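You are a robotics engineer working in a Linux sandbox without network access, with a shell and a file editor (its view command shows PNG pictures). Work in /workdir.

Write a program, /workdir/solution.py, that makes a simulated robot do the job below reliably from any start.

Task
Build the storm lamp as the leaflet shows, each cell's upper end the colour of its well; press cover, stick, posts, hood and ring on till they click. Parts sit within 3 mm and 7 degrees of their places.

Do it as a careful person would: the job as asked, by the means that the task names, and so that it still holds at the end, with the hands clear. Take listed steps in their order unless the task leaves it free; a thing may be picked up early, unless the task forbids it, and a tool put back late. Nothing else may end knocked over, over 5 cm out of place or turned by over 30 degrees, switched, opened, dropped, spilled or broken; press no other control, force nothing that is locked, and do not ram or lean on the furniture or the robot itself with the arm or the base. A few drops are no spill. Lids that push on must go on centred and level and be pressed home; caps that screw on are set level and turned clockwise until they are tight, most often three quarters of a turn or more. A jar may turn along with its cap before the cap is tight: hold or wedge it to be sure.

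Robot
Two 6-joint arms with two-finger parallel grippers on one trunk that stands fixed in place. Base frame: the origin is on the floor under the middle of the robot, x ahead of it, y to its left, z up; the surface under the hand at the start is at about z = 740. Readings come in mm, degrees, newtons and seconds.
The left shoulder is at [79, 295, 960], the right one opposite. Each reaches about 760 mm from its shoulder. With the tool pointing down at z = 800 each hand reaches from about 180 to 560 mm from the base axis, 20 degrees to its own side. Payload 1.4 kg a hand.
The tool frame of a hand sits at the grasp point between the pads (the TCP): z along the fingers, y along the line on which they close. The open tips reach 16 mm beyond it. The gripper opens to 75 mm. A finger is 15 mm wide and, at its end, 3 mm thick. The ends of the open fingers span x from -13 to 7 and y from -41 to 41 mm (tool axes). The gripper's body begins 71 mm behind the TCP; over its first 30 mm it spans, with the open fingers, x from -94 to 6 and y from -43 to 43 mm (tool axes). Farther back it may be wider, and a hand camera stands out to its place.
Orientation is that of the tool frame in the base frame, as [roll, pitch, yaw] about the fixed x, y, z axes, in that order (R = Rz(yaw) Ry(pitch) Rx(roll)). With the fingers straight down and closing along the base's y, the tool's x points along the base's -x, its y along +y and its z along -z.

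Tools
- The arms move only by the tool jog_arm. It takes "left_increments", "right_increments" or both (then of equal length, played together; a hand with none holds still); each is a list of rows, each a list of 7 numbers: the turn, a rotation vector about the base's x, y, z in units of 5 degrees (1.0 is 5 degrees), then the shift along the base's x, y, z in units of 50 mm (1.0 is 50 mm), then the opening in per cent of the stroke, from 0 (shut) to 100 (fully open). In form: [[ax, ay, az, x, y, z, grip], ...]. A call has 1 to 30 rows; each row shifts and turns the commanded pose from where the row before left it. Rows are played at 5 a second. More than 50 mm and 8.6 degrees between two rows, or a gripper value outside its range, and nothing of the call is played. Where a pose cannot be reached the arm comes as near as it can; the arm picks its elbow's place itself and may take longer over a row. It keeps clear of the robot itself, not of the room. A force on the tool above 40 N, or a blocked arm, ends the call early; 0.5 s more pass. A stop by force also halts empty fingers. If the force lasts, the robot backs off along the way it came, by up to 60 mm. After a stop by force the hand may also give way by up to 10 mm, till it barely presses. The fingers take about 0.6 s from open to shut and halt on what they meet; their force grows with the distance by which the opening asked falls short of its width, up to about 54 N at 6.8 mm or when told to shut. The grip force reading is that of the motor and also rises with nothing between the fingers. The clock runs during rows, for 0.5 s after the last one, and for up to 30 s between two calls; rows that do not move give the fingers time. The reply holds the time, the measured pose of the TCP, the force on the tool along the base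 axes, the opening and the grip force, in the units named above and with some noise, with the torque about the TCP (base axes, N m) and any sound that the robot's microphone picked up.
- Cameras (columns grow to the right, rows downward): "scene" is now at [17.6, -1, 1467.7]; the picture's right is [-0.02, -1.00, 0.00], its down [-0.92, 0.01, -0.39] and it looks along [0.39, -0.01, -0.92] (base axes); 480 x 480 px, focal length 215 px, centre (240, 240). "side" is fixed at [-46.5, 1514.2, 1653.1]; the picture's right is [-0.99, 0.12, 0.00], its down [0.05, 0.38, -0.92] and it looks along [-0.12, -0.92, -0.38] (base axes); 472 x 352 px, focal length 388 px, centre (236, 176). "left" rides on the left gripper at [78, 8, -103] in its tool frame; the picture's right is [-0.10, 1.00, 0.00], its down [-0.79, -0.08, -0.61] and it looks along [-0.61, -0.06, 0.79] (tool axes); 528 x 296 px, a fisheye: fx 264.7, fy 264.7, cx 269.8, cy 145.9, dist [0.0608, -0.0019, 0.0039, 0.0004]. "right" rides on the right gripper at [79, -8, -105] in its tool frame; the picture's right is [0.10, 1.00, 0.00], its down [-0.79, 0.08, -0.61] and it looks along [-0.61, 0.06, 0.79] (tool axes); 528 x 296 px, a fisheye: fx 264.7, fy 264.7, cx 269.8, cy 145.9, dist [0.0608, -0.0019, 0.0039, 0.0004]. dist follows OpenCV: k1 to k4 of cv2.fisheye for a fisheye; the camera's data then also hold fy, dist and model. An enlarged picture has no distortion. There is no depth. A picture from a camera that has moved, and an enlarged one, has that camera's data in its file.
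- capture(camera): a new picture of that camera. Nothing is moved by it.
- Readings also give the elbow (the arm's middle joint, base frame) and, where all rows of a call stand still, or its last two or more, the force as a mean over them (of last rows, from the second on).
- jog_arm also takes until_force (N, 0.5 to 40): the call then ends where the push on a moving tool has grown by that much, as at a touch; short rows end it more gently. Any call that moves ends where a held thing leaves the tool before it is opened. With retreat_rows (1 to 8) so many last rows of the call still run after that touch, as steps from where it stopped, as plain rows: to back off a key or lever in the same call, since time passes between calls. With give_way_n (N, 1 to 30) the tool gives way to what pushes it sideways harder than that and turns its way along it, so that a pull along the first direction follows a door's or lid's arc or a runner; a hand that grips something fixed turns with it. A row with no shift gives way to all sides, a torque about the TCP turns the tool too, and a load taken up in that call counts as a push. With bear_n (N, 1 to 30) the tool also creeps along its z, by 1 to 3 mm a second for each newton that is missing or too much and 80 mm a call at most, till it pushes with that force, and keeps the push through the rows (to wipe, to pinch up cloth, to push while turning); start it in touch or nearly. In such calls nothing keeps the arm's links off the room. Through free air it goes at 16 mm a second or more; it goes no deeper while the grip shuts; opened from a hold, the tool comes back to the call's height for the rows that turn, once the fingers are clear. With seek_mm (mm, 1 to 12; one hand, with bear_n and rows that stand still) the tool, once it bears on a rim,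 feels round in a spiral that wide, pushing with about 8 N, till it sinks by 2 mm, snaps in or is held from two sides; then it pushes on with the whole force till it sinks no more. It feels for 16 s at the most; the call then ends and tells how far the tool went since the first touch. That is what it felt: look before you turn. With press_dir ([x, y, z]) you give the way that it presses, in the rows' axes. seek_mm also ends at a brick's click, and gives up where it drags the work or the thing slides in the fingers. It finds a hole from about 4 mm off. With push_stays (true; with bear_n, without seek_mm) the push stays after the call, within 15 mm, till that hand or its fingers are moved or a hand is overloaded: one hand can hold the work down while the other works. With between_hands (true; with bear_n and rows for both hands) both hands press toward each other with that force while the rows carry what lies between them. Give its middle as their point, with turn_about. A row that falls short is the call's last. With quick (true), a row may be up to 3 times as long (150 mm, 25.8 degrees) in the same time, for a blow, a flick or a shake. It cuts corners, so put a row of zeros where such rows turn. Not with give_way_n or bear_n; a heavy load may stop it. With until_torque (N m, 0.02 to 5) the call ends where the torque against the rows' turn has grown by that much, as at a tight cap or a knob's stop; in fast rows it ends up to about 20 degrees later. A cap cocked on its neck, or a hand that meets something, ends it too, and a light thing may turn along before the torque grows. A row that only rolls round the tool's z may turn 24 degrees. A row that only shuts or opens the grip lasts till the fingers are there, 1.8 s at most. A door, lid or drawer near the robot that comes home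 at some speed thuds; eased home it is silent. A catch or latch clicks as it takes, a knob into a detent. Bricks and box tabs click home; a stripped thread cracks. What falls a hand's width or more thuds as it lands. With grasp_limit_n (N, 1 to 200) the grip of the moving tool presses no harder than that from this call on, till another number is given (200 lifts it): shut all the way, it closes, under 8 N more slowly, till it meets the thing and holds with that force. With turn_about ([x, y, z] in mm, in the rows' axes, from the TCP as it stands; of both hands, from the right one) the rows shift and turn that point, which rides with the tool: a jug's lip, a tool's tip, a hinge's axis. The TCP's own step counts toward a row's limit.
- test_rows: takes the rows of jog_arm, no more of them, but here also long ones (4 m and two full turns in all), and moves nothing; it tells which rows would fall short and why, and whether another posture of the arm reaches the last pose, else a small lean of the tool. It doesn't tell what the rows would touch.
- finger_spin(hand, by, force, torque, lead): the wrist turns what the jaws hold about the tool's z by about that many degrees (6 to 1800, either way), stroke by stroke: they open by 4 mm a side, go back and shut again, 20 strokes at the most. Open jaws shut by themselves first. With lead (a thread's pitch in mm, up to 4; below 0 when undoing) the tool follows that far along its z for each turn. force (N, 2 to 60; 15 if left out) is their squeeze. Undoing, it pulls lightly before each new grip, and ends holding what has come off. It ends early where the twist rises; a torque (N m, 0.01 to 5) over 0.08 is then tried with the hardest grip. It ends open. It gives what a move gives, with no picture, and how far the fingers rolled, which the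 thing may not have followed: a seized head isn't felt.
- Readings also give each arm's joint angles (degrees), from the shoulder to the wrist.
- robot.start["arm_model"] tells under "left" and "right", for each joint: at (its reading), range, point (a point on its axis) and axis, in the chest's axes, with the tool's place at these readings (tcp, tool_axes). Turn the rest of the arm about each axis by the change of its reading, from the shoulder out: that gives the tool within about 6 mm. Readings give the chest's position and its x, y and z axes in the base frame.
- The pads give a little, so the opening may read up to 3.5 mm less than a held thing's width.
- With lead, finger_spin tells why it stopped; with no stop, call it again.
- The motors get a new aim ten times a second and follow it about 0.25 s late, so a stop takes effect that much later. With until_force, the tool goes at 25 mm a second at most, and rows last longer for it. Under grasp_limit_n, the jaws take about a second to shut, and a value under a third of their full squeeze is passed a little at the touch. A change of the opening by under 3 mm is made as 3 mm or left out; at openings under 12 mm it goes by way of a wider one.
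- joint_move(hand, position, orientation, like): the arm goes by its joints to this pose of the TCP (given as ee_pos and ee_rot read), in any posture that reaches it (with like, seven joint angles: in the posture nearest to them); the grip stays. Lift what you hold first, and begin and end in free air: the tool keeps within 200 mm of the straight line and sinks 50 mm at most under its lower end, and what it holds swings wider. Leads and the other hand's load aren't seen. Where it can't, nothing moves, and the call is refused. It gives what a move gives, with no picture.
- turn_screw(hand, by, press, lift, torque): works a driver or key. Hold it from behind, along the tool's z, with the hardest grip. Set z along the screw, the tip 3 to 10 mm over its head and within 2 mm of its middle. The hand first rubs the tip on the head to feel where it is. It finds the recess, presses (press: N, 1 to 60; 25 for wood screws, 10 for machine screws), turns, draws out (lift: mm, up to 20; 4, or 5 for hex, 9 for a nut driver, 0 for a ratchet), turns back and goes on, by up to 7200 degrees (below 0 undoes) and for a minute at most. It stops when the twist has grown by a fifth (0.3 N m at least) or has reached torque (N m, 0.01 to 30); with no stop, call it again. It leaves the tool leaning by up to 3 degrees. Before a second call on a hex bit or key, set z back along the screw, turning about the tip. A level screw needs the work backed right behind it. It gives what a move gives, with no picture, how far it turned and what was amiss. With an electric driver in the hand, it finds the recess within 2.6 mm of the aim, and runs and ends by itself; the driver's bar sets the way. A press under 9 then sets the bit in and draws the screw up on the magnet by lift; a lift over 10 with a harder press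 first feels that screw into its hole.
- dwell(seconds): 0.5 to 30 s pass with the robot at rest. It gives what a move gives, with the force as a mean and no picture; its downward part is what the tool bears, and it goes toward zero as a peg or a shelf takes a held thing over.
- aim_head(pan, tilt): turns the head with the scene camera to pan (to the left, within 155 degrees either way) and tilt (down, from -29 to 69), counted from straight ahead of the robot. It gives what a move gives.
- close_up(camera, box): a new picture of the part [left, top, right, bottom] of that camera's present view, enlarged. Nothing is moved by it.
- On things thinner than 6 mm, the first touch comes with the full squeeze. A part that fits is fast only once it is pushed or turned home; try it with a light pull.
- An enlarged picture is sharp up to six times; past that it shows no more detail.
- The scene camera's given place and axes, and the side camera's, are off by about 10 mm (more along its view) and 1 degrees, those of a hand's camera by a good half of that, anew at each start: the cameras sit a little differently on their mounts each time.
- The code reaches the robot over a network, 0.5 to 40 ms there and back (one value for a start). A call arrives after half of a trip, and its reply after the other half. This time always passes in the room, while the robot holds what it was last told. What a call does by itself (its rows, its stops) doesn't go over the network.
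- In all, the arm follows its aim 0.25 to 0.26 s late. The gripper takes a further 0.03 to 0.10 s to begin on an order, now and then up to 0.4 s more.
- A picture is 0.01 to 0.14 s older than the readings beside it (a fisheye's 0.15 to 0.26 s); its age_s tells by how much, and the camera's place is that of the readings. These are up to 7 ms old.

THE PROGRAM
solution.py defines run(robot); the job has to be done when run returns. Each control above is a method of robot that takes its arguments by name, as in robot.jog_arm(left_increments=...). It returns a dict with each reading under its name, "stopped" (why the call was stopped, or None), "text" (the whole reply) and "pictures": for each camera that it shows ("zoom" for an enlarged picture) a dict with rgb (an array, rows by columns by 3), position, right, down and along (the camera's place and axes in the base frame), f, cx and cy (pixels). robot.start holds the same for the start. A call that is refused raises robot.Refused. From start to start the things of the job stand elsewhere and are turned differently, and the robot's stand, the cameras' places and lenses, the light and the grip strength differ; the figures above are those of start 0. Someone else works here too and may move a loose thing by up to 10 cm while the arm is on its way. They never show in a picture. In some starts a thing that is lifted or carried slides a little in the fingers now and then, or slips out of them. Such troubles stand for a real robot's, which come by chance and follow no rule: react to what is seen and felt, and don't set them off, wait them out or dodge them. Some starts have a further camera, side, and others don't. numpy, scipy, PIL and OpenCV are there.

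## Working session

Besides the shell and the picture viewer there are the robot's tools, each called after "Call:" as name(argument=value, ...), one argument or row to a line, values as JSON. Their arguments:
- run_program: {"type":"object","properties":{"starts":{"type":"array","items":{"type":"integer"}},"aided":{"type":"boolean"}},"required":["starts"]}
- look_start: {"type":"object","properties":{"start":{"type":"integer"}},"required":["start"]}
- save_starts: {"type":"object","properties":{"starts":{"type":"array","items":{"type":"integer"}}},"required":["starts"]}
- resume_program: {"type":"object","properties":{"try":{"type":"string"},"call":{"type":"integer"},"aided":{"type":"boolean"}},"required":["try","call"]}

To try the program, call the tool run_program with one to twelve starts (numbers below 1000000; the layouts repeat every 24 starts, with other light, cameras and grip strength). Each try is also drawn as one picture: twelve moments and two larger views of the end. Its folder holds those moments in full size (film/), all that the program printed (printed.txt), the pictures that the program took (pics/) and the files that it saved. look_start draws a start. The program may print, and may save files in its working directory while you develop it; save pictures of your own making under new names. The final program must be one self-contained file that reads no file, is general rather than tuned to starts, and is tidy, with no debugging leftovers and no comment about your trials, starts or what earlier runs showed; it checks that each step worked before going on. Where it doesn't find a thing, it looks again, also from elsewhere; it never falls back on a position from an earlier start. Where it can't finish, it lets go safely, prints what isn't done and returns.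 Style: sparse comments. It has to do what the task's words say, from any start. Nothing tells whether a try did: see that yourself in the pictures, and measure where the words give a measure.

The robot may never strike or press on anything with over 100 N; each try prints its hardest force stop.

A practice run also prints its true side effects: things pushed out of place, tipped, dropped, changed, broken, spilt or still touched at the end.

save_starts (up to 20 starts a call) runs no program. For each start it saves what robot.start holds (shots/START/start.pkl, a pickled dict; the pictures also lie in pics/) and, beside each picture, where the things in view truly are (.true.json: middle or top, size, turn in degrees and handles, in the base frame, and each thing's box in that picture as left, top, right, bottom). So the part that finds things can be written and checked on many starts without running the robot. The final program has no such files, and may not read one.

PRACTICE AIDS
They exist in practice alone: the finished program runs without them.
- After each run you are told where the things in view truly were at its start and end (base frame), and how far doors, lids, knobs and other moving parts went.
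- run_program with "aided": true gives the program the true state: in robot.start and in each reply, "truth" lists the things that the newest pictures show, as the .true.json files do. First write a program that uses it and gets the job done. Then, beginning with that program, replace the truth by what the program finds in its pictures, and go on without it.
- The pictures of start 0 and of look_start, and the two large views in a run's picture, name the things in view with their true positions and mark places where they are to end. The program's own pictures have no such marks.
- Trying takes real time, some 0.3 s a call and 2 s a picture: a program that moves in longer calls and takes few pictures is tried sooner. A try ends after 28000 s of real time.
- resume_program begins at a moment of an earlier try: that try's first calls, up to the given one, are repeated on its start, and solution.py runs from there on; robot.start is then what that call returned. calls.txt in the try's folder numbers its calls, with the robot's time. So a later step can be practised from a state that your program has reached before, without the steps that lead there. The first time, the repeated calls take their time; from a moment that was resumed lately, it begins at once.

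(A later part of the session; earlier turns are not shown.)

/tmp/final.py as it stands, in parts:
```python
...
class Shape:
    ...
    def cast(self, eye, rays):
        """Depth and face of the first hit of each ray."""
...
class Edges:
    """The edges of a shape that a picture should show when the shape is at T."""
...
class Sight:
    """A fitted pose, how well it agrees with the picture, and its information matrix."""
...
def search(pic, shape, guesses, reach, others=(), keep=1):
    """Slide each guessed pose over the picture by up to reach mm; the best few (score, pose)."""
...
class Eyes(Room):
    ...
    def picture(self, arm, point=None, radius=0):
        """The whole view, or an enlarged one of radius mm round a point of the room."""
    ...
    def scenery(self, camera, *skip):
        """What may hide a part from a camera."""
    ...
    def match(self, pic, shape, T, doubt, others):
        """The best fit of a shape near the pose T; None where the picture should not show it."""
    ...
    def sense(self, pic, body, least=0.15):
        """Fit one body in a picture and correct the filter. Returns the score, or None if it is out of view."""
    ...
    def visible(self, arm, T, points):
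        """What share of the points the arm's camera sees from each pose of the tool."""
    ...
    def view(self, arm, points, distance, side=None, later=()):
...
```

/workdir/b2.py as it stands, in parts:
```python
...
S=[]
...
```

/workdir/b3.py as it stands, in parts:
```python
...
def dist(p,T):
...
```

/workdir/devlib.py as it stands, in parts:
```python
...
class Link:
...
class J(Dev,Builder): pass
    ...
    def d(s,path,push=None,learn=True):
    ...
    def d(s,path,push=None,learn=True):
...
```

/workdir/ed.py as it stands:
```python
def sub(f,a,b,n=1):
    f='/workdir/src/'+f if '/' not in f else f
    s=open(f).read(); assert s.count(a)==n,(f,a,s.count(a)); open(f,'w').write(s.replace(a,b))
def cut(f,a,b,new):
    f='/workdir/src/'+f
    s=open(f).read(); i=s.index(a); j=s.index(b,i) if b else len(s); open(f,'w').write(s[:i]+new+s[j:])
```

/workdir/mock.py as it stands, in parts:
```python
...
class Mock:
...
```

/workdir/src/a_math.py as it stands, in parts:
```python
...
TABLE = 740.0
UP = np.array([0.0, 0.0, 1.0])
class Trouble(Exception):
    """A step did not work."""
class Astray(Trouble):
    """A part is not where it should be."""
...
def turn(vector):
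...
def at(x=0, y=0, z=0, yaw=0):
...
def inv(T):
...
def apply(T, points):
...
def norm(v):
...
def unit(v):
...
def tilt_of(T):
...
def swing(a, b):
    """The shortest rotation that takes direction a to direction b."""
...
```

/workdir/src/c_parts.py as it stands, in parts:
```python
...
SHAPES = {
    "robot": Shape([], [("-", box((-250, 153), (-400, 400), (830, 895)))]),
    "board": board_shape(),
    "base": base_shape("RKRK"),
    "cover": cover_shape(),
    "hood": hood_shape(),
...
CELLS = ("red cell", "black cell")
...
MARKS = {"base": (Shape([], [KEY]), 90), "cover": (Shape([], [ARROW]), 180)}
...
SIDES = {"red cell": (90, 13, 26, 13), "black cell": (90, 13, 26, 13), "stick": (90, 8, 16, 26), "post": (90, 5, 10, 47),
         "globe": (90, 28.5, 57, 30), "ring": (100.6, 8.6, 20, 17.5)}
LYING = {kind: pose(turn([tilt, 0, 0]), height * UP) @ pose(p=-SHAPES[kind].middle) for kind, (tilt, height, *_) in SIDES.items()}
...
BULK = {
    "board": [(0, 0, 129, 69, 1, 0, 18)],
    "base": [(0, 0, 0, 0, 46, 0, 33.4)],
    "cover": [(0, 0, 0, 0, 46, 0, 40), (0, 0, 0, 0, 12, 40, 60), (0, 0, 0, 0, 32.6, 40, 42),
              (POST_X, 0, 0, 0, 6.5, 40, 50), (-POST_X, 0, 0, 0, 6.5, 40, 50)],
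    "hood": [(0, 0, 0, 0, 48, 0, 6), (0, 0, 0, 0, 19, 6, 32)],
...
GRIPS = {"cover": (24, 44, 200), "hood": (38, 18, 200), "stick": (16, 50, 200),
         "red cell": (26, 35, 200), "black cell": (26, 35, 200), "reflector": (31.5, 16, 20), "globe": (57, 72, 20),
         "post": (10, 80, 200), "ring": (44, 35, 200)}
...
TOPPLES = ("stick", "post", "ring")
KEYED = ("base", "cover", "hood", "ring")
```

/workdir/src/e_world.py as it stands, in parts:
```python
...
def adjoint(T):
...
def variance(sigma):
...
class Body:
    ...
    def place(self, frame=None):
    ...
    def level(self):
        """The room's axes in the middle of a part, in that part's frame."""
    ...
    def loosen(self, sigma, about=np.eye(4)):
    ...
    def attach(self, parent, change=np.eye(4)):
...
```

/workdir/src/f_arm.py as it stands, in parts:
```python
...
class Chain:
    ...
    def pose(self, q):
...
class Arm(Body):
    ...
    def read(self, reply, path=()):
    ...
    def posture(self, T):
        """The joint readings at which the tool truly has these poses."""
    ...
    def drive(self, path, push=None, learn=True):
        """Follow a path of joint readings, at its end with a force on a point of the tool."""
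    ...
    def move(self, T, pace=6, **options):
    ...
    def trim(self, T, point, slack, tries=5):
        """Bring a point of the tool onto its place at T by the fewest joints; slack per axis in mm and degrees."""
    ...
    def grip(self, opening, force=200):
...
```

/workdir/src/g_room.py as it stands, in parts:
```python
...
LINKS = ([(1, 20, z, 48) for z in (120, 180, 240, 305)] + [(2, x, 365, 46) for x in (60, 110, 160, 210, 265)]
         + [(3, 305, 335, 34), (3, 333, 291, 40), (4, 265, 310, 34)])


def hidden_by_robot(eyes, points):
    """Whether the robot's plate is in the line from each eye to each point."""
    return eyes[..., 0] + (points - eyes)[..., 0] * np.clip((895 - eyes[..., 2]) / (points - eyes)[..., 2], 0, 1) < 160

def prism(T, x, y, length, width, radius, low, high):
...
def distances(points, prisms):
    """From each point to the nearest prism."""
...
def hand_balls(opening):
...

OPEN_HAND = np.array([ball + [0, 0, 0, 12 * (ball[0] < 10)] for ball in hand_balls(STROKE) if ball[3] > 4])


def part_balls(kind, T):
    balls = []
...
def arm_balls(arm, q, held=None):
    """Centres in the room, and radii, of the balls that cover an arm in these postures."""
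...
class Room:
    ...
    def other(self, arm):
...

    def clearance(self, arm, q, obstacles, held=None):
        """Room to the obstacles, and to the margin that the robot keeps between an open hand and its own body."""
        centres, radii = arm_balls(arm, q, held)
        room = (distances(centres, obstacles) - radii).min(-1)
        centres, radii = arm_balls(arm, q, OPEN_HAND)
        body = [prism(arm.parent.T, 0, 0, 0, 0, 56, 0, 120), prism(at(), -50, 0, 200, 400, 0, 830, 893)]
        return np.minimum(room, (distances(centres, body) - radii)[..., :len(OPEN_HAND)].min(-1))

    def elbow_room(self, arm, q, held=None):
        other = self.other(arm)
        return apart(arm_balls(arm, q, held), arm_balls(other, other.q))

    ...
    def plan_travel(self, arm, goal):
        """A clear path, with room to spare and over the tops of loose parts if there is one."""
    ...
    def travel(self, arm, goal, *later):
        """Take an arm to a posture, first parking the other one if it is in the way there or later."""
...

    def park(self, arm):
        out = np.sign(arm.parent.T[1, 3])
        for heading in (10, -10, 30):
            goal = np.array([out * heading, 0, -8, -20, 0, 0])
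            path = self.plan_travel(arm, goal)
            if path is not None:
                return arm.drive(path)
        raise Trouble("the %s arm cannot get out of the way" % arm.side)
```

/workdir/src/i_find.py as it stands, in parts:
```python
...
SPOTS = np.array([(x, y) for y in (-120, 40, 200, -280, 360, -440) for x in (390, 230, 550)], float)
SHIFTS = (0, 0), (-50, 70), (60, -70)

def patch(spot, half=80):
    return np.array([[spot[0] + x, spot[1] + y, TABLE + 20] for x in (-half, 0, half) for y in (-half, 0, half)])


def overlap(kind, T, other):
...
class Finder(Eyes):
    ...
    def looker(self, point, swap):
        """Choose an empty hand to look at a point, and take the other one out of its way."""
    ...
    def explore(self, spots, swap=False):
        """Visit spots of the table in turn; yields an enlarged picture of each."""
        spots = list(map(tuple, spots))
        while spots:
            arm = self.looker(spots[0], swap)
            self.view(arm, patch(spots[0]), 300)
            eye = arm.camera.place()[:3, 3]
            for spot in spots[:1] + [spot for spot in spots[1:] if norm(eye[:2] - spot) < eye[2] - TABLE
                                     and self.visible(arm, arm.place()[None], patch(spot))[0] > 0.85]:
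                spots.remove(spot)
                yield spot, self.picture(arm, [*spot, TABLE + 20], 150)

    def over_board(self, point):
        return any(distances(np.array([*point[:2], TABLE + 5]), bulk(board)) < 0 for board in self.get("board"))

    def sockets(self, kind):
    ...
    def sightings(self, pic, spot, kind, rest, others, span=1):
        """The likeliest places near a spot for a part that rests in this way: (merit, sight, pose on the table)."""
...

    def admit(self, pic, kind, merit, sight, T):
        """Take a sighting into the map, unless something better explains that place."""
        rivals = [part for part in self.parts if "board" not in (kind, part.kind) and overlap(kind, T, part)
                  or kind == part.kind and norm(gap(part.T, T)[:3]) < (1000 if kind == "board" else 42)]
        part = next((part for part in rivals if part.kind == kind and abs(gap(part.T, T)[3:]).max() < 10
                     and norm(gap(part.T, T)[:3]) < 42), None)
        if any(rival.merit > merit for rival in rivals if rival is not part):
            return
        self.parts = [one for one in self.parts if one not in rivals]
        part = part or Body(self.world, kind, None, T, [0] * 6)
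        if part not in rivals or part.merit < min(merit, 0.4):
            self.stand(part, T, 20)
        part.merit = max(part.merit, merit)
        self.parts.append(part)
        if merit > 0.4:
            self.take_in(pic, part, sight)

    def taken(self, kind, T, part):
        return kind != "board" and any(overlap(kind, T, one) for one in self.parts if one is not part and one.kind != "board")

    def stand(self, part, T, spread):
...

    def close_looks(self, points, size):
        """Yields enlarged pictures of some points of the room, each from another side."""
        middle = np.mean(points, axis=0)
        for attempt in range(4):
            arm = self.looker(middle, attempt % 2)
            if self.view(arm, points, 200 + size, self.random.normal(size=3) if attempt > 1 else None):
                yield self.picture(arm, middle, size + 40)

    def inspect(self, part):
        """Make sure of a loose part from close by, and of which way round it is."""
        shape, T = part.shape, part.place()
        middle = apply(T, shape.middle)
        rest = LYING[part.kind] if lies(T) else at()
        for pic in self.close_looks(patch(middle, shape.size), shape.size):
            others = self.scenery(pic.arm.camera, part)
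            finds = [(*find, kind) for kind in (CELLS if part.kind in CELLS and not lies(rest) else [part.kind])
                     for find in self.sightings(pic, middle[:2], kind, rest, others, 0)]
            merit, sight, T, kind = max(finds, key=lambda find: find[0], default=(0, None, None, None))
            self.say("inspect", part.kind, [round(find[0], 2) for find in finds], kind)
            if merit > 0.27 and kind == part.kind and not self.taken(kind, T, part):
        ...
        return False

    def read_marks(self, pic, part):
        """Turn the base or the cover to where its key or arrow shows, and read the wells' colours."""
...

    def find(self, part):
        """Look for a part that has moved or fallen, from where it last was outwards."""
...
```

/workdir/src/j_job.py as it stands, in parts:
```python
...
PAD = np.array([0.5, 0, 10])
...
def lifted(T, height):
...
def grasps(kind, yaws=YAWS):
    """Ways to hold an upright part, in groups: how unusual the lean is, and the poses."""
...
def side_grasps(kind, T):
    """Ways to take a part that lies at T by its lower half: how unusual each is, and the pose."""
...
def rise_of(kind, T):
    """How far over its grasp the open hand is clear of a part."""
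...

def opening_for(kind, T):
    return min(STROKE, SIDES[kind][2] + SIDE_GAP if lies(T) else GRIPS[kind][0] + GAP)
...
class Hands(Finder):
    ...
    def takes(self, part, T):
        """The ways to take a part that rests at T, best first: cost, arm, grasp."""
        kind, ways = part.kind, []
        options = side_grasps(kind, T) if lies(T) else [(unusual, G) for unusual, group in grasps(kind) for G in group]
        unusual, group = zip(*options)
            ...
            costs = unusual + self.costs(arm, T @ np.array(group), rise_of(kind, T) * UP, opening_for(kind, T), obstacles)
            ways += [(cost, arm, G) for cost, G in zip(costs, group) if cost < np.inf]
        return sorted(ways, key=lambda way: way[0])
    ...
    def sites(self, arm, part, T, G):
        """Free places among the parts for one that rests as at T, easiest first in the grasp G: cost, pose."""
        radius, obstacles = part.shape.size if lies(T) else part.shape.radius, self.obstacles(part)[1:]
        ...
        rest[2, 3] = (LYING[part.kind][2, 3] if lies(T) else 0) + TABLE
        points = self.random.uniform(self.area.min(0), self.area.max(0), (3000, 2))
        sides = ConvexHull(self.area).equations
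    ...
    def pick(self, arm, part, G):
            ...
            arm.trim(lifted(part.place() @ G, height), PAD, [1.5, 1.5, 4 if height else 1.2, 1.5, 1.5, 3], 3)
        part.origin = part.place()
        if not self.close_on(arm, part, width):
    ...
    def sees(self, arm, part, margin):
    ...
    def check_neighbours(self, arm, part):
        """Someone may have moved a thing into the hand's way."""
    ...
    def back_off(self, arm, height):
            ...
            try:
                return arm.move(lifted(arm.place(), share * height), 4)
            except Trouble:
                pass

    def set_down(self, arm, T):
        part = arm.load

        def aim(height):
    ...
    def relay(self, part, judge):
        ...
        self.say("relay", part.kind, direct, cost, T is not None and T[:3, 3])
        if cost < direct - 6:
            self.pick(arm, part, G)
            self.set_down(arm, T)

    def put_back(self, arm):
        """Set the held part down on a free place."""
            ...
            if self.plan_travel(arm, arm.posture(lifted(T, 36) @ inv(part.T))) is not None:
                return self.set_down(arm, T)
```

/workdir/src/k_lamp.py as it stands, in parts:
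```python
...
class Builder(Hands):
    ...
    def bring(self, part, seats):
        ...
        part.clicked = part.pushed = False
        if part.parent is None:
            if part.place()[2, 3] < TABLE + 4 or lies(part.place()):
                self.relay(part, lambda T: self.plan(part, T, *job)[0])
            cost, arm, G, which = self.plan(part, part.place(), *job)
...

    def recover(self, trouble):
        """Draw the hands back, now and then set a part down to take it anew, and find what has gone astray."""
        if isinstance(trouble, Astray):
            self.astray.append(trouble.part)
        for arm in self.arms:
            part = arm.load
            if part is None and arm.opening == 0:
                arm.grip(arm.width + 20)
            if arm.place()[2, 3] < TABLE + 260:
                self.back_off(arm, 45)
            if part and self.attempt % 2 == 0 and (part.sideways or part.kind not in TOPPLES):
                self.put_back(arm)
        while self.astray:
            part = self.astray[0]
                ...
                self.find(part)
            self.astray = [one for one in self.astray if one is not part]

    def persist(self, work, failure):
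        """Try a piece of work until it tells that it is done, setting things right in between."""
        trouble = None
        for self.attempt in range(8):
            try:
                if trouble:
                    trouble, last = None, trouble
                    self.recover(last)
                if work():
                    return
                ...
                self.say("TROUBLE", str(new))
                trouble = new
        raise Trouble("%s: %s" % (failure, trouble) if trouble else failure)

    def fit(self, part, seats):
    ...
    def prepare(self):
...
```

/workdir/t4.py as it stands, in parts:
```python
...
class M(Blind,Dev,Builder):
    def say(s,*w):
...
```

View /workdir/pics/a.png

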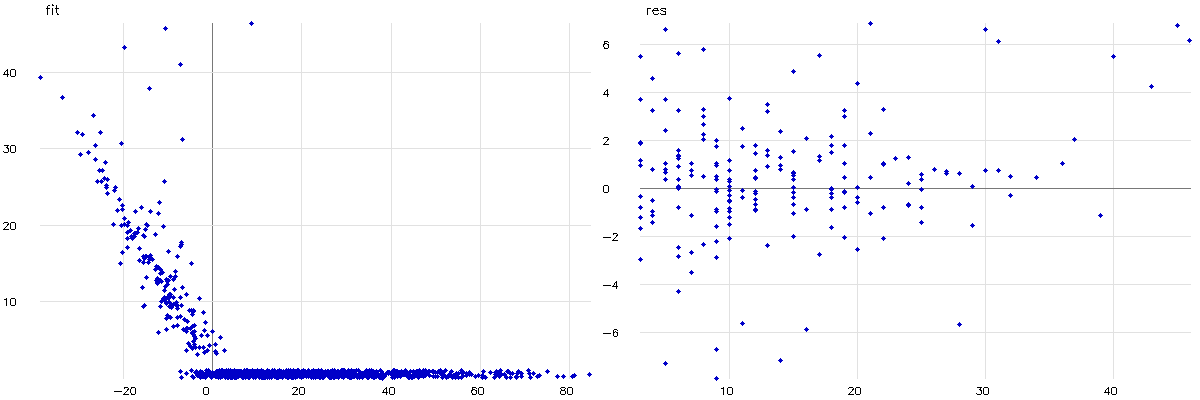

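```bash
cd /workdir; cat > b4.py <<'E'
exec(open('b3.py').read().split('rng=')[0])
rng=np.random.default_rng(1); best=None
for k in range(16):
    p0=np.r_[796,853,51,120,np.ravel([[6,41,12,15],[-10,30,-20,38],[-56,39,-71,40],[-1,45,-60,33],[-91,60,-61,18],[95,8,-125,19],[-44,0,-140,45],[75,10,-100,20],[-25,45,-30,25]])].astype(float)
    r=least_squares(res,p0+rng.normal(0,4,len(p0))*(k>0),loss='soft_l1',f_scale=3,max_nfev=50); d=dist(r.x,T)
    if best is None or r.cost<best.cost: best=r
p=best.x.round(); d=dist(p,T); print(best.cost,p[:4]); print(p[4:].reshape(-1,4).astype(int).tolist()); print(np.sort(d[sh>0])[-8:],np.sort(d[sh==0])[:8])
for i in np.argsort(-d*(sh>0))[:3]: print(S[i]['T'].round(1),S[i]['q'],S[i]['text'][:150])
E
OMP_NUM_THREADS=1 python b4.py; cat t4.py mock.py
```

```text
200.18490824467779 [798. 854.  50. 120.]
[[5, 41, 10, 16], [-14, 20, -9, 39], [-51, 49, -81, 31], [1, 52, -58, 26], [-92, 61, -61, 17], [107, 13, -127, 9], [-44, -1, -140, 43], [72, 10, -107, 28], [8, 53, -31, 14]]
[-1.2  -0.75 -0.63  0.21  0.62  1.35  1.59  1.79] [-6.26 -4.39 -4.15 -4.08 -3.83 -3.72 -3.71 -3.7 ]
[[  -0.5    0.7    0.5  286.5]
 [   0.5    0.7   -0.5 -306.9]
 [  -0.7    0.    -0.7  811.2]
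 [   0.     0.     0.     1. ]] [ 16.59  -8.75  71.73 -87.33 -36.79 -53.74] right hand would fall short: row 3 (row 3: the arm would meet the robot's body; short by 5.0 mm and 0.0 degrees; no clear posture reaches the last pos
[[  -0.6    0.7    0.4  287.6]
 [   0.6    0.7   -0.4 -137.9]
 [  -0.5    0.    -0.8  756.8]
 [   0.     0.     0.     1. ]] [ 46.43  23.69  45.4  -70.6  -32.79 -88.08] right hand would fall short: row 3 (row 3: the arm would meet the robot's body; short by 3.0 mm and 0.0 degrees; no clear posture reaches the last pos
[[ -0.8   0.1   0.6 165.6]
 [  0.2   1.    0.  202.4]
 [ -0.6   0.1  -0.8 908.8]
 [  0.    0.    0.    1. ]] [-68.34 -41.8   59.39 -32.04  33.69  55.54] left hand would fall short: row 3 (row 3: the arm would meet the robot's body; short by 46.0 mm and 0.0 degrees; another posture of the arm reaches th
from mock import *
from lay import layout
class M(Blind,Dev,Builder):
    def say(s,*w):
        if w[0]=='plan' and (w[2]>6 or w[1] in('ring','pass')): s.out.append('|%s %.0f%s%.0f'%(w[1][:3],w[2],(w[3] or '-')[0],w[4] or 0))
        if w[0]=='meetings': s.out.append('M%d %s %s %s'%(w[1],w[2][:1].round(),w[3].astype(int),w[4].astype(int)))
        if w[0]=='NO VIEW': s.out.append('NV')
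        if w[0]=='relay': s.out.append('|RELAY %.0f>%.0f%s'%(w[2],w[3],'' if w[4] is not None else ' none'))
        if w[0]=='TROUBLE': s.out.append('['+w[1][:28]+']')
    def survey(s):
        for n,T,t in true_poses(layout(s.st)):
            if n=='board': T=T@at(yaw=90)
            if n=='ring': T=at(*t['centre'][:2],TABLE,t['yaw'])@LYING['ring']
            if n not in('post','stick'): s.parts.append(Body(s.world,n,None,T,[3,3,.2,.1,.1,3]))
        s.wells='RKRK'; return True
    def persist(s,work,f):
        try: super().persist(work,f)
        except Trouble as e: s.out.append('FAIL')
    def is_home(s,arm,part):
        part.put(s.host(part),part.seat,[.3]*6); return True
    def recover(s,t):
        s.n=getattr(s,'n',0)+1
        if s.n>2: raise Trouble('x')
        super().recover(t)
if __name__=='__main__':
  for st in map(int,sys.argv[1:]):
    t=time.time(); j=M(Link(Mock(st))); j.st=st; j.out=[]; j.prepare(); j.build(); j.withdraw()
    print(st,j.root.place()[:2,3].round(),' '.join(j.out),'%.0fs'%(time.time()-t),flush=True)
# kinematic stand-in for the robot: planning tests without pictures
from devlib import *
class Mock:
    Refused=RuntimeError
    def __init__(s,start,job=None):
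        s.start=pickle.load(open('/workdir/shots/%d/start.pkl'%start,'rb')); s.job=job; s.n=0; s.t=0; s.cmd={}; s.w={'left':75,'right':75}
        s.chain={k:Chain(s.start,k) for k in s.w}; s.want={}
        for k in s.w: s.cmd[k]=pose(Rotation.from_euler('xyz',s.start[k+'_ee_rot'],degrees=True).as_matrix(),s.start[k+'_ee_pos'])
    def dwell(s,**k): return s.jog_arm()
    def capture(s,camera): return s.start
    def test_rows(s,**k): s.n+=1; return {'text':'every row is in reach'}
    def jog_arm(s,**kw):
        s.n+=1; r={'text':'snap','stopped':None}
        for k in s.w:
            rows=kw.get(k+'_increments',[]); s.t+=len(rows)*.2
            for row in rows:
                T=s.cmd[k]; s.cmd[k]=pose(turn(np.array(row[:3])*5)@T[:3,:3],T[:3,3]+np.array(row[3:6])*50)
                s.w[k]=row[6]*.75 if row[6] else s.want[k]
            c=s.chain[k]; q=c.angles(inv(c.shoulder)@s.cmd[k]); T=s.cmd[k]
            j=np.zeros(7); j[JOINTS]=q*c.signs+SQUARE
            r.update({k+'_ee_pos':T[:3,3],k+'_ee_rot':Rotation.from_matrix(T[:3,:3]).as_euler('xyz',degrees=True),k+'_width':s.w[k],k+'_contact_force':[0,0,0],k+'_joint angles':j})
        return r

class Blind:
    def picture(s,*a): pass
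    def check_neighbours(s,*a): pass
    def look(s,arm,point,radius,*bodies,least=0): return [.5]*len(bodies)
    def mark(s,name): s.say('=====',name,'t=%.0f'%time.process_time())
    def close_on(s,arm,part,w): s.robot.r.want[arm.side]=w; return super().close_on(arm,part,w)
    def view(s,arm,*a,**k):
        r=super().view(arm,*a,**k)
        if not r: s.say('NO VIEW',arm.side)
        return r
Arm.lag=lambda s,q,way:0*np.asarray(q)
```

```bash
cd /workdir; cat > q10.py <<'E'
from ed import *
sub('g_room.py','''OPEN_HAND = np.array([ball + [0, 0, 0, 12 * (ball[0] < 10)] for ball in hand_balls(STROKE) if ball[3] > 4])


''','')
sub('g_room.py','''         + [(3, 305, 335, 34), (3, 333, 291, 40), (4, 265, 310, 34)])
''','''         + [(3, 305, 335, 34), (3, 333, 291, 40), (4, 265, 310, 34)])
# Balls round a hand that the robot itself keeps off its body.
GUARD = np.array([(x, s * y, z, r) for s in (1, -1) for x, y, z, r in (
    (5, 41, 10, 16), (-14, 20, -9, 39), (8, 53, -31, 14), (1, 52, -58, 26), (-51, 49, -81, 31), (-92, 61, -61, 17),
    (-44, 0, -140, 43), (72, 10, -107, 28), (107, 13, -127, 9))])
''')
cut('g_room.py','    def clearance(','    def elbow_room(','''    def clearance(self, arm, q, obstacles, held=None):
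        """Room to the obstacles, and to the margin that the robot keeps between a hand and its own body."""
        centres, radii = arm_balls(arm, q, held)
        T = arm.chain.shoulder @ arm.chain.pose(q)
        guard = GUARD[:, :3] @ np.swapaxes(T[..., :3, :3], -1, -2) + T[..., None, :3, 3]
        body = [prism(arm.chain.shoulder, 0, 0, 0, 0, 50, 0, 120), prism(at(), -50, 0, 200, 400, 0, 798, 854)]
        return np.minimum((distances(centres, obstacles) - radii).min(-1), (distances(guard, body) - GUARD[:, 3]).min(-1) - 8)

''')
E
python q10.py; (OMP_NUM_THREADS=1 python t4.py 0 1 2 3 4 5 6 7 8 9 10 11 > /tmp/t4a.txt 2>&1 & OMP_NUM_THREADS=1 python t4.py 12 13 14 15 16 17 18 19 20 21 22 23 > /tmp/t4b.txt 2>&1 &) ; for f in runs/*/log.txt; do if grep -q "left the tool" $f; then echo "== $f"; grep -n -E "left the tool|width|relay|plan |INJECT" $f | awk '{print} /left the tool/{c++} c>=1{exit}' | cut -c1-150 | tail -9; fi; done
```

```text
== runs/029_start17/log.txt
32:75 relay ring 13.08 11.34 [422.9 -41.4 754.2]
34:75 plan black cell 1.22 right 30.28
40:88 width 24.20
42:92 STOP stopped in row 6 (right hand): the held thing left the tool; the commanded pose is now the measured one
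== runs/031_start10/log.txt
59:124 relay ring 12.78 4.93 [295.2 -79.2 754.2]
63:136 width 18.90
72:148 plan black cell 0.03 right 10.16
78:161 width 24.30
113:189 plan black cell 0.04 right 9.79
118:202 width 24.10
119:203 STOP stopped in row 9 (right hand): the held thing left the tool; the commanded pose is now the measured one
== runs/031_start21/log.txt
65:163 plan black cell 0.04 right 10.31
72:177 width 24.20
74:181 STOP stopped in row 9 (right hand): the held thing left the tool; the commanded pose is now the measured one
```

```bash
cd /workdir; grep -n -E "width|relay|plan |TROUBLE|STOP|TEXT" runs/027_start5/log.txt | head -14 | cut -c1-170; echo; sed -n 116,126p runs/031_start10/log.txt | cut -c1-170; sed -n 196,204p runs/031_start10/calls.txt; echo; sed -n 70,80p runs/031_start21/log.txt| cut -c1-170;  sed -n 175,182p runs/031_start21/calls.txt; echo; sed -n 38,46p runs/029_start17/log.txt| cut -c1-170;  sed -n 86,93p runs/029_start17/calls.txt; ls runs | cut -d_ -f2 | sort | uniq -c | tr '\n' ' '
```

```text
27:62 plan black cell 0.51 right 20.00
33:77 width 24.10
89:127 plan black cell 0.02 right 10.02
94:141 width 24.10
169:182 plan red cell 2.62 left 40.03
173:194 width 24.10
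174:195 TROUBLE the red cell is not where it should be
179:204 plan red cell 3.40 left 40.06
183:215 width 24.50
278:274 plan red cell 0.53 right 9.97
282:290 width 24.50
284:294 TROUBLE the red cell is not where it should be
289:304 plan red cell 5.38 right 25.41
293:323 width 24.10

    198 r black cell score 0.32 n 281 sur 2 [-0.6  1.5  0.5  0.3  0.   0. ]
    200 r black cell score 0.32 n 286 sur 2 [-1.  -0.6  0.8 -0.5 -0.   0. ]
202 width 24.10
203 STOP stopped in row 9 (right hand): the held thing left the tool; the commanded pose is now the measured one
203 TROUBLE the black cell is not where it should be
205 view 110 1.21
208 find black cell (np.float64(266.70101049838337), np.float64(24.805081350016287)) 0.34
208 view 90 1.13
211 inspect black cell [np.float64(0.24), np.float64(0.36)] black cell
211 plan black cell 0.20 right 10.10
    214 r red cell score 0.39 n 65 sur 1 [-0.3  2.9 -1.  -0.1  0.1  0.1]
196 362.9 s jog_arm
197 365.2 s jog_arm
198 365.3 s close_up
199 367.8 s jog_arm
200 367.9 s close_up
201 369.8 s jog_arm
202 372.0 s jog_arm
203 374.7 s jog_arm
204 376.2 s jog_arm

    172 r black cell score 0.29 n 281 sur 2 [-1.1  1.   0.6 -0.3 -0.1  0.1]
    175 r black cell score 0.33 n 286 sur 1 [-0.  -1.   0.4 -0.2 -0.  -0. ]
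177 width 24.20
    179 r black cell score 0.38 n 399 sur 0 [ 0.2  0.5 -0.3  0.2 -0.3  0.1]
181 STOP stopped in row 9 (right hand): the held thing left the tool; the commanded pose is now the measured one
181 TROUBLE the black cell is not where it should be
183 view 99 1.17
186 find black cell (np.float64(308.7057824477173), np.float64(-30.349609326070716)) 0.23
187 find black cell (np.float64(550.0), np.float64(-280.0)) 0.23
189 view 110 1.30
192 find black cell (np.float64(230.0), np.float64(40.0)) 0.12
175 298.3 s close_up
176 300.3 s jog_arm
177 302.4 s jog_arm
178 306.0 s jog_arm
179 306.0 s close_up
180 306.3 s test_rows
181 309.3 s jog_arm
182 310.8 s jog_arm

    84 r black cell score 0.49 n 275 sur 0 [ 0.3  0.1  0.  -0.1 -0.1  0. ]
    86 r black cell score 0.48 n 282 sur 1 [ 0.5 -0.3  0.7 -0.  -0.   0. ]
88 width 24.20
    90 r black cell score 0.45 n 405 sur 0 [-0.3 -0.   0.5  0.   0.2 -0.1]
92 STOP stopped in row 6 (right hand): the held thing left the tool; the commanded pose is now the measured one
92 TROUBLE the black cell is not where it should be
96 view 149 1.33
99 find black cell (np.float64(462.5351777568216), np.float64(50.730593209236886)) 0.10
100 find black cell (np.float64(550.0), np.float64(40.0)) 0.16
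86 179.9 s close_up
87 181.9 s jog_arm
88 184.0 s jog_arm
89 187.6 s jog_arm
90 187.7 s close_up
91 188.1 s test_rows
92 190.3 s jog_arm
93 191.8 s jog_arm
     21 start0       3 start1       1 start10       1 start11       1 start13       1 start14       1 start15       1 start17       4 start2       1 start20       1 start21       1 start23       1 start24       1 start25       1 start27       1 start29       6 start3       1 start31       1 start33       1 start36       1 start38       1 start4       1 start41       1 start43       1 start46       1 start47       1 start5       1 start6       1 start7       2 start9 
```

```bash
cd /workdir; cat /tmp/t4a.txt /tmp/t4b.txt; grep -n "lies(" src/*.py | cut -c1-170; cat ed.py
```

```text
0 [273.   5.] |RELAY 16>2 [the right arm cannot get out] |cov 6l10 |rin 1r10 |pas 4l20 37s
1 [303.  -6.] |rin 2l13 |pas 4r20 22s
2 [290.   2.] |RELAY 12>1 |rin 1l10 |pas 3r20 25s
3 [ 277. -161.] |rin 6l19 |pas 3r20 10s
4 [299.  -9.] |rin 4l21 |pas 4r20 19s
5 [502. -60.] |pos 7l40 |rin 4l10 |pas 7r30 9s
6 [ 390. -110.] |rin 1l0 |pas 3r10 10s
7 [428. -65.] |rin 2l0 |pas 4r20 10s
8 [349. -56.] |rin 3l21 |pas 4r20 12s
9 [311.  -8.] |bla 14r10 |rin 2r10 |pas 3l20 12s
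10 [422. -94.] |RELAY 12>5 |rin 5l20 |pas 4r20 17s
12 [435. -48.] |rin 10l31 |pas 9r30 16s
13 [403. -92.] |RELAY 14>6 |rin 6l21 |pas 3r10 16s
14 [490. -60.] |RELAY inf>4 |pos 7l40 |rin 4l10 |pas 7r30 11s
15 [368. -66.] |RELAY inf>5 |rin 4r20 |pas 7l30 16s
16 [ 384. -112.] |RELAY 12>4 |rin 2l21 |pas 4r20 13s
17 [543. -42.] |RELAY 12>10 |sti 8l40 |pos 8r40 |pos 6l30 |RELAY 12>10 |rin 12l31 |pas 13r50 11s
18 [292.  17.] |rin 4l13 |pas 3r10 NV 24s
19 [449. -57.] |pos 6r40 |rin 3l21 |pas 4r20 10s
20 [414. -40.] |rin 5l20 |pas 7r20 10s
21 [319.  -6.] |rin 3l21 |pas 4r20 23s
22 [377.   7.] |rin 2l21 |pas 4r20 23s
23 [535. -53.] |RELAY 14>12 |sti 8l40 |pos 7r40 |RELAY 14>14 |rin 14l16 |pas 10r33 13s
src/a_math.py:87:def lies(T):
src/i_find.py:58:        shape, camera, lying = SHAPES[kind], pic.arm.camera, lies(rest)
src/i_find.py:115:        loose = 3 if self.over_board(T[:3, 3]) and part.kind != "board" or lies(T) else 0.2
src/i_find.py:128:        self.parts = [part for part in self.parts if self.floor(part.kind, part.T[:3, 3], lies(part.T))]
src/i_find.py:174:        rest = LYING[part.kind] if lies(T) else at()
src/i_find.py:177:            finds = [(*find, kind) for kind in (CELLS if part.kind in CELLS and not lies(rest) else [part.kind])
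src/j_job.py:52:    return SIDES[kind][2] / 2 + 32 if lies(T) else top_of(kind) - GRIPS[kind][1] + 25
src/j_job.py:56:    return min(STROKE, SIDES[kind][2] + SIDE_GAP if lies(T) else GRIPS[kind][0] + GAP)
src/j_job.py:92:        options = side_grasps(kind, T) if lies(T) else [(unusual, G) for unusual, group in grasps(kind) for G in group]
src/j_job.py:95:        if lies(T):
src/j_job.py:105:        if lies(T):
src/j_job.py:111:            if lies(T):
src/j_job.py:160:        radius, obstacles = part.shape.size if lies(T) else part.shape.radius, self.obstacles(part)[1:]
src/j_job.py:162:        rest[2, 3] = (LYING[part.kind][2, 3] if lies(T) else 0) + TABLE
src/j_job.py:173:        kind, part.sideways = part.kind, lies(part.place())
src/k_lamp.py:178:            if part.place()[2, 3] < TABLE + 4 or lies(part.place()):
def sub(f,a,b,n=1):
    f='/workdir/src/'+f if '/' not in f else f
    s=open(f).read(); assert s.count(a)==n,(f,a,s.count(a)); open(f,'w').write(s.replace(a,b))
def cut(f,a,b,new):
    f='/workdir/src/'+f
    s=open(f).read(); i=s.index(a); j=s.index(b,i) if b else len(s); open(f,'w').write(s[:i]+new+s[j:])
```

```bash
cd /workdir; cat > q11.py <<'E'
from ed import *
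# --- lying only for parts that are then taken from the side
sub('a_math.py','''def lies(T):
    return tilt_of(T) > 45


''','')
sub('c_parts.py','''KEYED = ("base", "cover", "hood", "ring")
''','''KEYED = ("base", "cover", "hood", "ring")


def lies(kind, T):
    return kind in SIDES and tilt_of(T) > 55
''')
sub('i_find.py','pic.arm.camera, lies(rest)','pic.arm.camera, lies(kind, rest)')
sub('i_find.py','part.kind != "board" or lies(T) else','part.kind != "board" or lies(part.kind, T) else')
sub('i_find.py','lies(part.T))]','lies(part.kind, part.T))]')
cut('i_find.py','''        while spots:
            arm = self.looker(spots[0], swap)''','''    def over_board(''','''        while spots:
            first = spots[0]
            arm = self.looker(first, swap)
            self.view(arm, patch(first), 300)
            for spot in list(spots):
                eye = arm.camera.place()[:3, 3]
                if spot == first or (norm(eye[:2] - spot) < eye[2] - TABLE
                                     and self.visible(arm, arm.place()[None], patch(spot))[0] > 0.85):
                    spots.remove(spot)
                    yield spot, self.picture(arm, [*spot, TABLE + 20], 150)

''')
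sub('i_find.py','''def patch(spot, half=80):
    return np.array([[spot[0] + x, spot[1] + y, TABLE + 20] for''','''def patch(spot, half=80, height=TABLE + 20):
    return np.array([[spot[0] + x, spot[1] + y, height] for''')
sub('i_find.py','''    def admit(self''','''    def strays(self, pic, spot, kind, heights):
        """The likeliest poses near a spot for a part that has fallen onto or against something: (merit, pose)."""
        shape, camera = SHAPES[kind], pic.arm.camera
        C, hands, others = camera.place(), self.scenery(camera, *self.parts), self.scenery(camera)
        rests = [pose(turn([0, 0, yaw]) @ turn([tilt, 0, 0])) @ pose(p=-shape.middle)
                 for tilt, count in ((0, 1), (22, 6), (45, 10), (68, 14), (90, 15)) for yaw in np.arange(count) * 360 / count]
        rough, found = [], []
        for x, y, z in itertools.product((-70, 0, 70), (-70, 0, 70), heights):
            guesses = [inv(C) @ at(spot[0] + x, spot[1] + y, z + shape.size / 2) @ rest for rest in rests]
            if Edges(pic, shape, guesses[0], hands, 12).share > 0.45:
                rough += search(pic, shape, guesses, 42, hands, 2)
        twins = [(part.shape, inv(part.place(camera))) for part in self.get(*(CELLS if kind in CELLS else [kind]))]
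        for _, T in sorted(rough, key=lambda find: -find[0]):
            line = apply(T, shape.middle)
            if len(found) < 10 and all(twin.cast(S[:3, 3], unit(S[:3, :3] @ line)[None])[1] < 0 for twin, S in twins):
                A = adjoint(pose(T[:3, :3].T @ swing(UP, line), shape.middle))
                sight = Sight(T)
                for share in (1, 0.4):
                    doubt = A @ variance(share * np.array([3, 3, 14, 8, 8, 8])) @ A.T
                    sight = self.match(pic, shape, sight.T, doubt, others) or Sight(T)
                found.append((sight.score * min(1, Edges(pic, shape, sight.T, others).share / 0.6), C @ sight.T))
        return sorted(found, key=lambda find: -find[0])

    def admit(self''')
sub('i_find.py','''    def taken(self, kind, T, part):
        return kind != "board" and any(overlap(kind, T, one) for one in self.parts if one is not part and one.kind != "board")
''','''    def taken(self, kind, T, part, hollow=()):
        return kind != "board" and any(overlap(kind, T, one) for one in self.parts
                                       if one is not part and one.kind not in ("board", *hollow))
''')
cut('i_find.py','    def close_looks(','''            others = self.scenery(pic.arm.camera, part)
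            finds = [(*find, kind)''','''    def close_looks(self, points, size, steep=2):
        """Yields enlarged pictures of some points of the room, each from another side."""
        middle = np.mean(points, axis=0)
        for attempt in range(4):
            arm = self.looker(middle, attempt % 2)
            if self.view(arm, points, 200 + size, self.random.normal(size=3) if attempt >= steep else None):
                yield self.picture(arm, middle, size + 40)

    def inspect(self, part):
        """Make sure of a loose part from close by, and of which way round it is."""
        shape, T = part.shape, part.place()
        middle, lying = apply(T, shape.middle), lies(part.kind, T)
        rest = LYING[part.kind] if lying else at()
        for pic in self.close_looks(patch(middle, shape.size), shape.size):
''')
sub('i_find.py','if part.kind in CELLS and not lies(rest) else','if part.kind in CELLS and not lying else')
sub('i_find.py','''    def read_marks(self''','''    def pin_down(self, part, T):
        """Make sure, from several sides, of a part that rests askew or on something."""
        shape, good, turned = part.shape, 0, part.kind not in ("cover", "hood")
        part.put(None, T, [8] * 6, pose(p=shape.middle))
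        middle = apply(T, shape.middle)
        for count, pic in enumerate(self.close_looks(patch(middle, shape.size, middle[2]), shape.size, 1)):
            camera = pic.arm.camera
            if (self.sense(pic, part, 0.22) or 0) > 0.25:
                good += 1
                if not turned:
                    T, others = part.place(camera), self.scenery(camera, part)
                    yaw = max(range(0, 180, 5), key=lambda yaw: search(pic, shape, [T @ at(yaw=yaw)], 1, others)[0][0])
                    part.attach(None, at(yaw=yaw))
                    part.loosen([0, 0, 0, 0, 0, 4])
                    self.sense(pic, part)
                    turned = part.kind not in MARKS or self.read_marks(pic, part)
            self.say("pin", part.kind, good, part.place()[:3, 3], tilt_of(part.place()))
            if good > 1 and turned or good < count:
                break
        return good > 1 and turned and not self.taken(part.kind, part.place(), part, ("base", "cover", "hood", "globe"))

    def read_marks(self''')
cut('i_find.py','    def find(self',None,'''    def recognise(self, pic, spot, part, heights):
        """Whether a missing part is near a spot: standing, lying, or fallen onto something at one of these heights."""
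        kind, others = part.kind, self.scenery(pic.arm.camera)
        rests = [rest for rest in (at(), LYING.get(kind))[kind == "ring":] if rest is not None]
        finds = [find for rest in rests for find in self.sightings(pic, spot, kind, rest, others)
                 if not self.taken(kind, find[2], part)]
        merit, _, T = max(finds, key=lambda find: find[0], default=(0, None, None))
        fallen = self.strays(pic, spot, kind, heights)[:1] if merit < 0.4 and kind not in ("board", "base") else []
        self.say("find", kind, np.array(spot), merit, *[v for m, S in fallen for v in (m, S[:3, 3], tilt_of(S))])
        fallen = [(worth, S) for worth, S in fallen if worth > 0.27]
        if any(0.8 * worth > merit and self.pin_down(part, S) for worth, S in fallen):
            return True
        if merit > 0.26:
            self.stand(part, T, 10)
            if self.inspect(part):
                return True
        return any(0.8 * worth <= merit and self.pin_down(part, S) for worth, S in fallen)

    def find(self, part):
        """Look for a part that has moved or fallen, from where it last was outwards."""
        last = apply(part.place(), part.shape.middle)[:2]
        low, high = self.area.min(0) - 110, self.area.max(0) + 110
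        self.parts.remove(part)
        try:
            for attempt, shift in enumerate(SHIFTS[:2]):
                spots = sorted([s for s in SPOTS + shift if (s > low).all() and (s < high).all()], key=lambda s: norm(s - last))
                for spot, pic in self.explore([last] + spots, attempt):
                    tops = [apply(one.place(), BULK[one.kind][0][-1] * UP) for one in self.get("base", "cover", "globe", "hood")]
                    highest = max([top[2] for top in tops if norm(top[:2] - spot) < 150], default=TABLE)
                    if self.recognise(pic, spot, part, np.arange(TABLE + 5, highest + 25, 40)):
                        return
            raise Trouble("the %s is lost" % part.kind)
        finally:
            self.parts.append(part)
''')
# --- handling
sub('j_job.py','32 if lies(T) else','32 if lies(kind, T) else')
sub('j_job.py','SIDE_GAP if lies(T) else','SIDE_GAP if lies(kind, T) else')
sub('j_job.py','''def opening_for(''','''def way_to(kind, T):
    """From where a hand comes to a part."""
    return UP if lies(kind, T) else T[:3, 2]


def opening_for(''')
cut('j_job.py','''        kind, ways = part.kind, []
''','''            ways += [(cost, arm, G) for''','''        kind, lying, ways = part.kind, lies(part.kind, T), []
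        options = side_grasps(kind, T) if lying else [(unusual, G) for unusual, group in grasps(kind) for G in group]
        unusual, group = zip(*options)
        poses, way = lifted(T, 5 * lying) @ np.array(group), rise_of(kind, T) * way_to(kind, T)
        for arm in self.arms:
            costs = unusual + self.costs(arm, poses, way, opening_for(kind, T), self.obstacles(part))
''')
sub('j_job.py','''        if lies(T):
            passed =''','''        if lies(kind, T):
            passed =''')
sub('j_job.py','''            if lies(T):
                second''','''            if lies(kind, T):
                second''')
cut('j_job.py','''        """Free places among the parts''','''        points = self.random.uniform(self.area''','''        """Free places for a part, upright unless it lies at T, easiest first in the grasp G: cost, pose."""
        radius, rest, obstacles = part.shape.radius, at(z=TABLE), self.obstacles(part)[1:]
        if lies(part.kind, T):
            radius, rest = part.shape.size, rest @ LYING[part.kind] @ at(yaw=np.degrees(np.arctan2(T[2, 0], T[2, 1])))
''')
cut('j_job.py','''        kind, part.sideways = part.kind, lies(''','''        part.origin = part.place()''','''        kind, T = part.kind, part.place()
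        part.sideways, rise, way = lies(kind, T), rise_of(kind, T), way_to(kind, T)
        width, arm.opening = (SIDES[kind][2] if part.sideways else GRIPS[kind][0]), opening_for(kind, T)

        def aim(height):
            return pose(p=height * way) @ part.place() @ G

        self.travel(arm, arm.posture(aim(rise)), arm.posture(aim(0)))
        self.check_neighbours(arm, part)
        for height in (rise, rise - 20, 0):
            if height < rise:
                arm.move(aim(height), learn=height > 0)
            part.loosen([1, 1, 0, 0, 0, 1], part.level())
            if not self.sees(arm, part, 18):
                raise Astray(part)
            arm.trim(aim(height), PAD, [1.5, 1.5, 4 if height else 1.2, 1.5, 1.5, 3], 3)
''')
sub('j_job.py','''        if cost < direct - 6:
            self.pick''','''        if cost < direct - 6:
            part.seat = None
            self.pick''')
sub('j_job.py','''                return self.set_down(arm, T)
''','''                return self.set_down(arm, T)
        raise Trouble("no place for the %s" % part.kind)
''')
sub('k_lamp.py','''        if part.parent is None:
            if part.place()[2, 3] < TABLE + 4 or lies(part.place()):
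''','''        if part.parent is None:
            if part.kind not in TOPPLES or lies(part.kind, part.place()):
''')
sub('k_lamp.py','''            if part and self.attempt % 2 == 0 and (part.sideways or part.kind not in TOPPLES):
                self.put_back(arm)
''','''            if part and (part.seat is None or self.attempt % 2 == 0 and (part.sideways or part.kind not in TOPPLES)):
                self.put_back(arm)
''')
sub('k_lamp.py','''    def recover(self, trouble):
        """Draw the hands back, now and then set a part down to take it anew, and find what has gone astray."""
        if isinstance(trouble, Astray):
            self.astray.append(trouble.part)
        for arm in self.arms:
            part = arm.load
            if part is None and arm.opening == 0:
                arm.grip(arm.width + 20)
            if arm.place()[2, 3] < TABLE + 260:
                self.back_off(arm, 45)
            if part and (part.seat is None or self.attempt % 2 == 0 and (part.sideways or part.kind not in TOPPLES)):
                self.put_back(arm)
''','''    def recover(self):
        """Draw the hands back, find what has gone astray, and now and then set a part down to take it anew."""
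        for arm in self.arms:
            if arm.load is None and arm.opening == 0:
                arm.grip(arm.width + 20)
            if arm.place()[2, 3] < TABLE + 260:
                self.back_off(arm, 45)
''')
sub('k_lamp.py','''            self.astray = [one for one in self.astray if one is not part]
''','''            self.astray = [one for one in self.astray if one is not part]
        for arm in self.arms:
            part = arm.load
            if part and (part.seat is None or self.attempt % 2 == 0 and (part.sideways or part.kind not in TOPPLES)):
                self.put_back(arm)
''')
sub('k_lamp.py','''                    trouble, last = None, trouble
                    self.recover(last)
''','''                    self.recover()
                    trouble = None
''')
sub('k_lamp.py','''                trouble = new
''','''                trouble = new
                self.astray += [new.part] if isinstance(new, Astray) else []
''')
sub('j_job.py','''            try:
                return arm.move(lifted(arm.place(), share * height), 4)
            except Trouble:
                pass
''','''            try:
                return arm.move(lifted(arm.place(), share * height), 4)
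            except Astray:
                raise
            except Trouble:
                continue
''')
sub('./t4.py','''    def recover(s,t):''','''    def recover(s):''')
sub('./t4.py','''super().recover(t)''','''super().recover()''')
E
python q11.py; cat /tmp/t4a.txt | tail -2; OMP_NUM_THREADS=1 python t4.py 0 9; grep -n -B6 TROUBLE log.txt | tail -20
```

```text
10 [422. -94.] |RELAY 12>5 |rin 5l20 |pas 4r20 17s
11 [359. -52.] |RELAY inf>1 |rin 1l10 |pas 3r20 23s
0 [273.   5.] |RELAY 16>5 [the right arm cannot get out] |cov 6l10 NV |rin 5l13 |pas 3r10 44s
9 [311.  -8.] |RELAY 14>1 |rin 2r10 |pas 3l20 17s
```

```bash
cd /workdir; cat > t10.py <<'E'
from t4 import *
class N(M):
    def park(s,arm):
        try: return super().park(arm)
        except Trouble:
            print(arm.side,arm.q,arm.place()[:3,3],s.clearance(arm,arm.q,s.obstacles()),s.elbow_room(arm,arm.q),s.other(arm).q,s.other(arm).place()[:3,3])
            for h in (10,-10,30):
                g=np.array([np.sign(arm.parent.T[1,3])*h,0,-8,-20,0,0]); print(s.clearance(arm,g,s.obstacles()),s.elbow_room(arm,g))
            import traceback; traceback.print_stack(limit=5); raise
j=N(Link(Mock(0))); j.st=0; j.out=[]; j.prepare(); print(j.out)
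E
OMP_NUM_THREADS=1 python t10.py
```

```text
['|RELAY 16>5']
```

```bash
cd /workdir; sed -i 's/j.prepare(); print(j.out)/j.prepare(); j.build(); print(j.out)/' t10.py; OMP_NUM_THREADS=1 python t10.py 2>&1 | head -40
```

```text
  File "/tmp/_lamp_1000.py", line 2124, in fit
    arm = self.push_home(part) if part.parent is self.host(part) else self.bring(part, seats)
  File "/tmp/_lamp_1000.py", line 2053, in bring
    self.pick(arm, part, G)
  File "/tmp/_lamp_1000.py", line 1727, in pick
    self.travel(arm, arm.posture(aim(rise)), arm.posture(aim(0)))
  File "/tmp/_lamp_1000.py", line 1095, in travel
    self.park(self.other(arm))
  File "/workdir/t10.py", line 9, in park
    import traceback; traceback.print_stack(limit=5); raise
right [ 60.02  52.24 -24.76 -18.81  -3.66  25.62] [287.47  28.53 828.27] 22.677595532494117 31.632306747572414 [-32.63  43.01 -37.15  -8.28  -6.08 -70.3 ] [450.85  81.61 942.97]
50.61834508856272 293.5549163380223
65.37296355333865 182.82721034110966
15.475870669007271 380.5311684373392
['|RELAY 16>5', '[the right arm cannot get out]', '|cov 6l10', 'NV', '|rin 5l13', '|pas 3r10']
```

```bash
cd /workdir; cat > q12.py <<'E'
from ed import *
cut('g_room.py','    def park(',None,'''    def park(self, arm):
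        """Take an arm to its own side, if need be after the other one."""
        for one in (arm, self.other(arm), arm):
            out = np.sign(one.parent.T[1, 3])
            paths = (self.plan_travel(one, np.array([out * heading, 0, -8, -20, 0, 0])) for heading in (10, -10, 30))
            path = next((path for path in paths if path is not None), None)
            if path is not None:
                one.drive(path)
                if one is arm:
                    return
        raise Trouble("the %s arm cannot get out of the way" % arm.side)
''')
E
python q12.py; OMP_NUM_THREADS=1 python t4.py 0; ls runs/029_start17 runs/029_start2 | grep ck_ | tr '\n' ' '; python - <<'E'
import pickle,json
d=pickle.load(open('/workdir/shots/2/start.pkl','rb'))
import glob
t=json.load(open(sorted(glob.glob('/workdir/shots/2/pics/*.true.json'))[0])); print(type(t), (t['things'] if isinstance(t,dict) else t)[1])
E
```

```text
0 [273.   5.] |RELAY 16>5 |cov 6l10 NV |rin 5l13 |pas 3r10 47s
ck_s0_75.pkl ck_s10_727.pkl ck_s11_781.pkl ck_s12_846.pkl ck_s1_191.pkl ck_s2_253.pkl ck_s3_313.pkl ck_s4_383.pkl ck_s5_460.pkl ck_s6_529.pkl ck_s7_573.pkl ck_s8_613.pkl ck_s9_662.pkl ck_s0_98.pkl ck_s10_864.pkl ck_s11_921.pkl ck_s12_1005.pkl ck_s1_155.pkl ck_s2_201.pkl ck_s3_252.pkl ck_s4_317.pkl ck_s5_465.pkl ck_s6_633.pkl ck_s7_674.pkl ck_s8_712.pkl ck_s9_789.pkl <class 'dict'> {'name': 'lamp cell', 'centre': [222.0, 307.0, 765.0], 'size': [26.0, 26.0, 50.0], 'yaw': -135.0, 'tilt': 0, 'foot_top_z': [740.0, 790.0], 'box': [429, -63, 484, -20]}
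```

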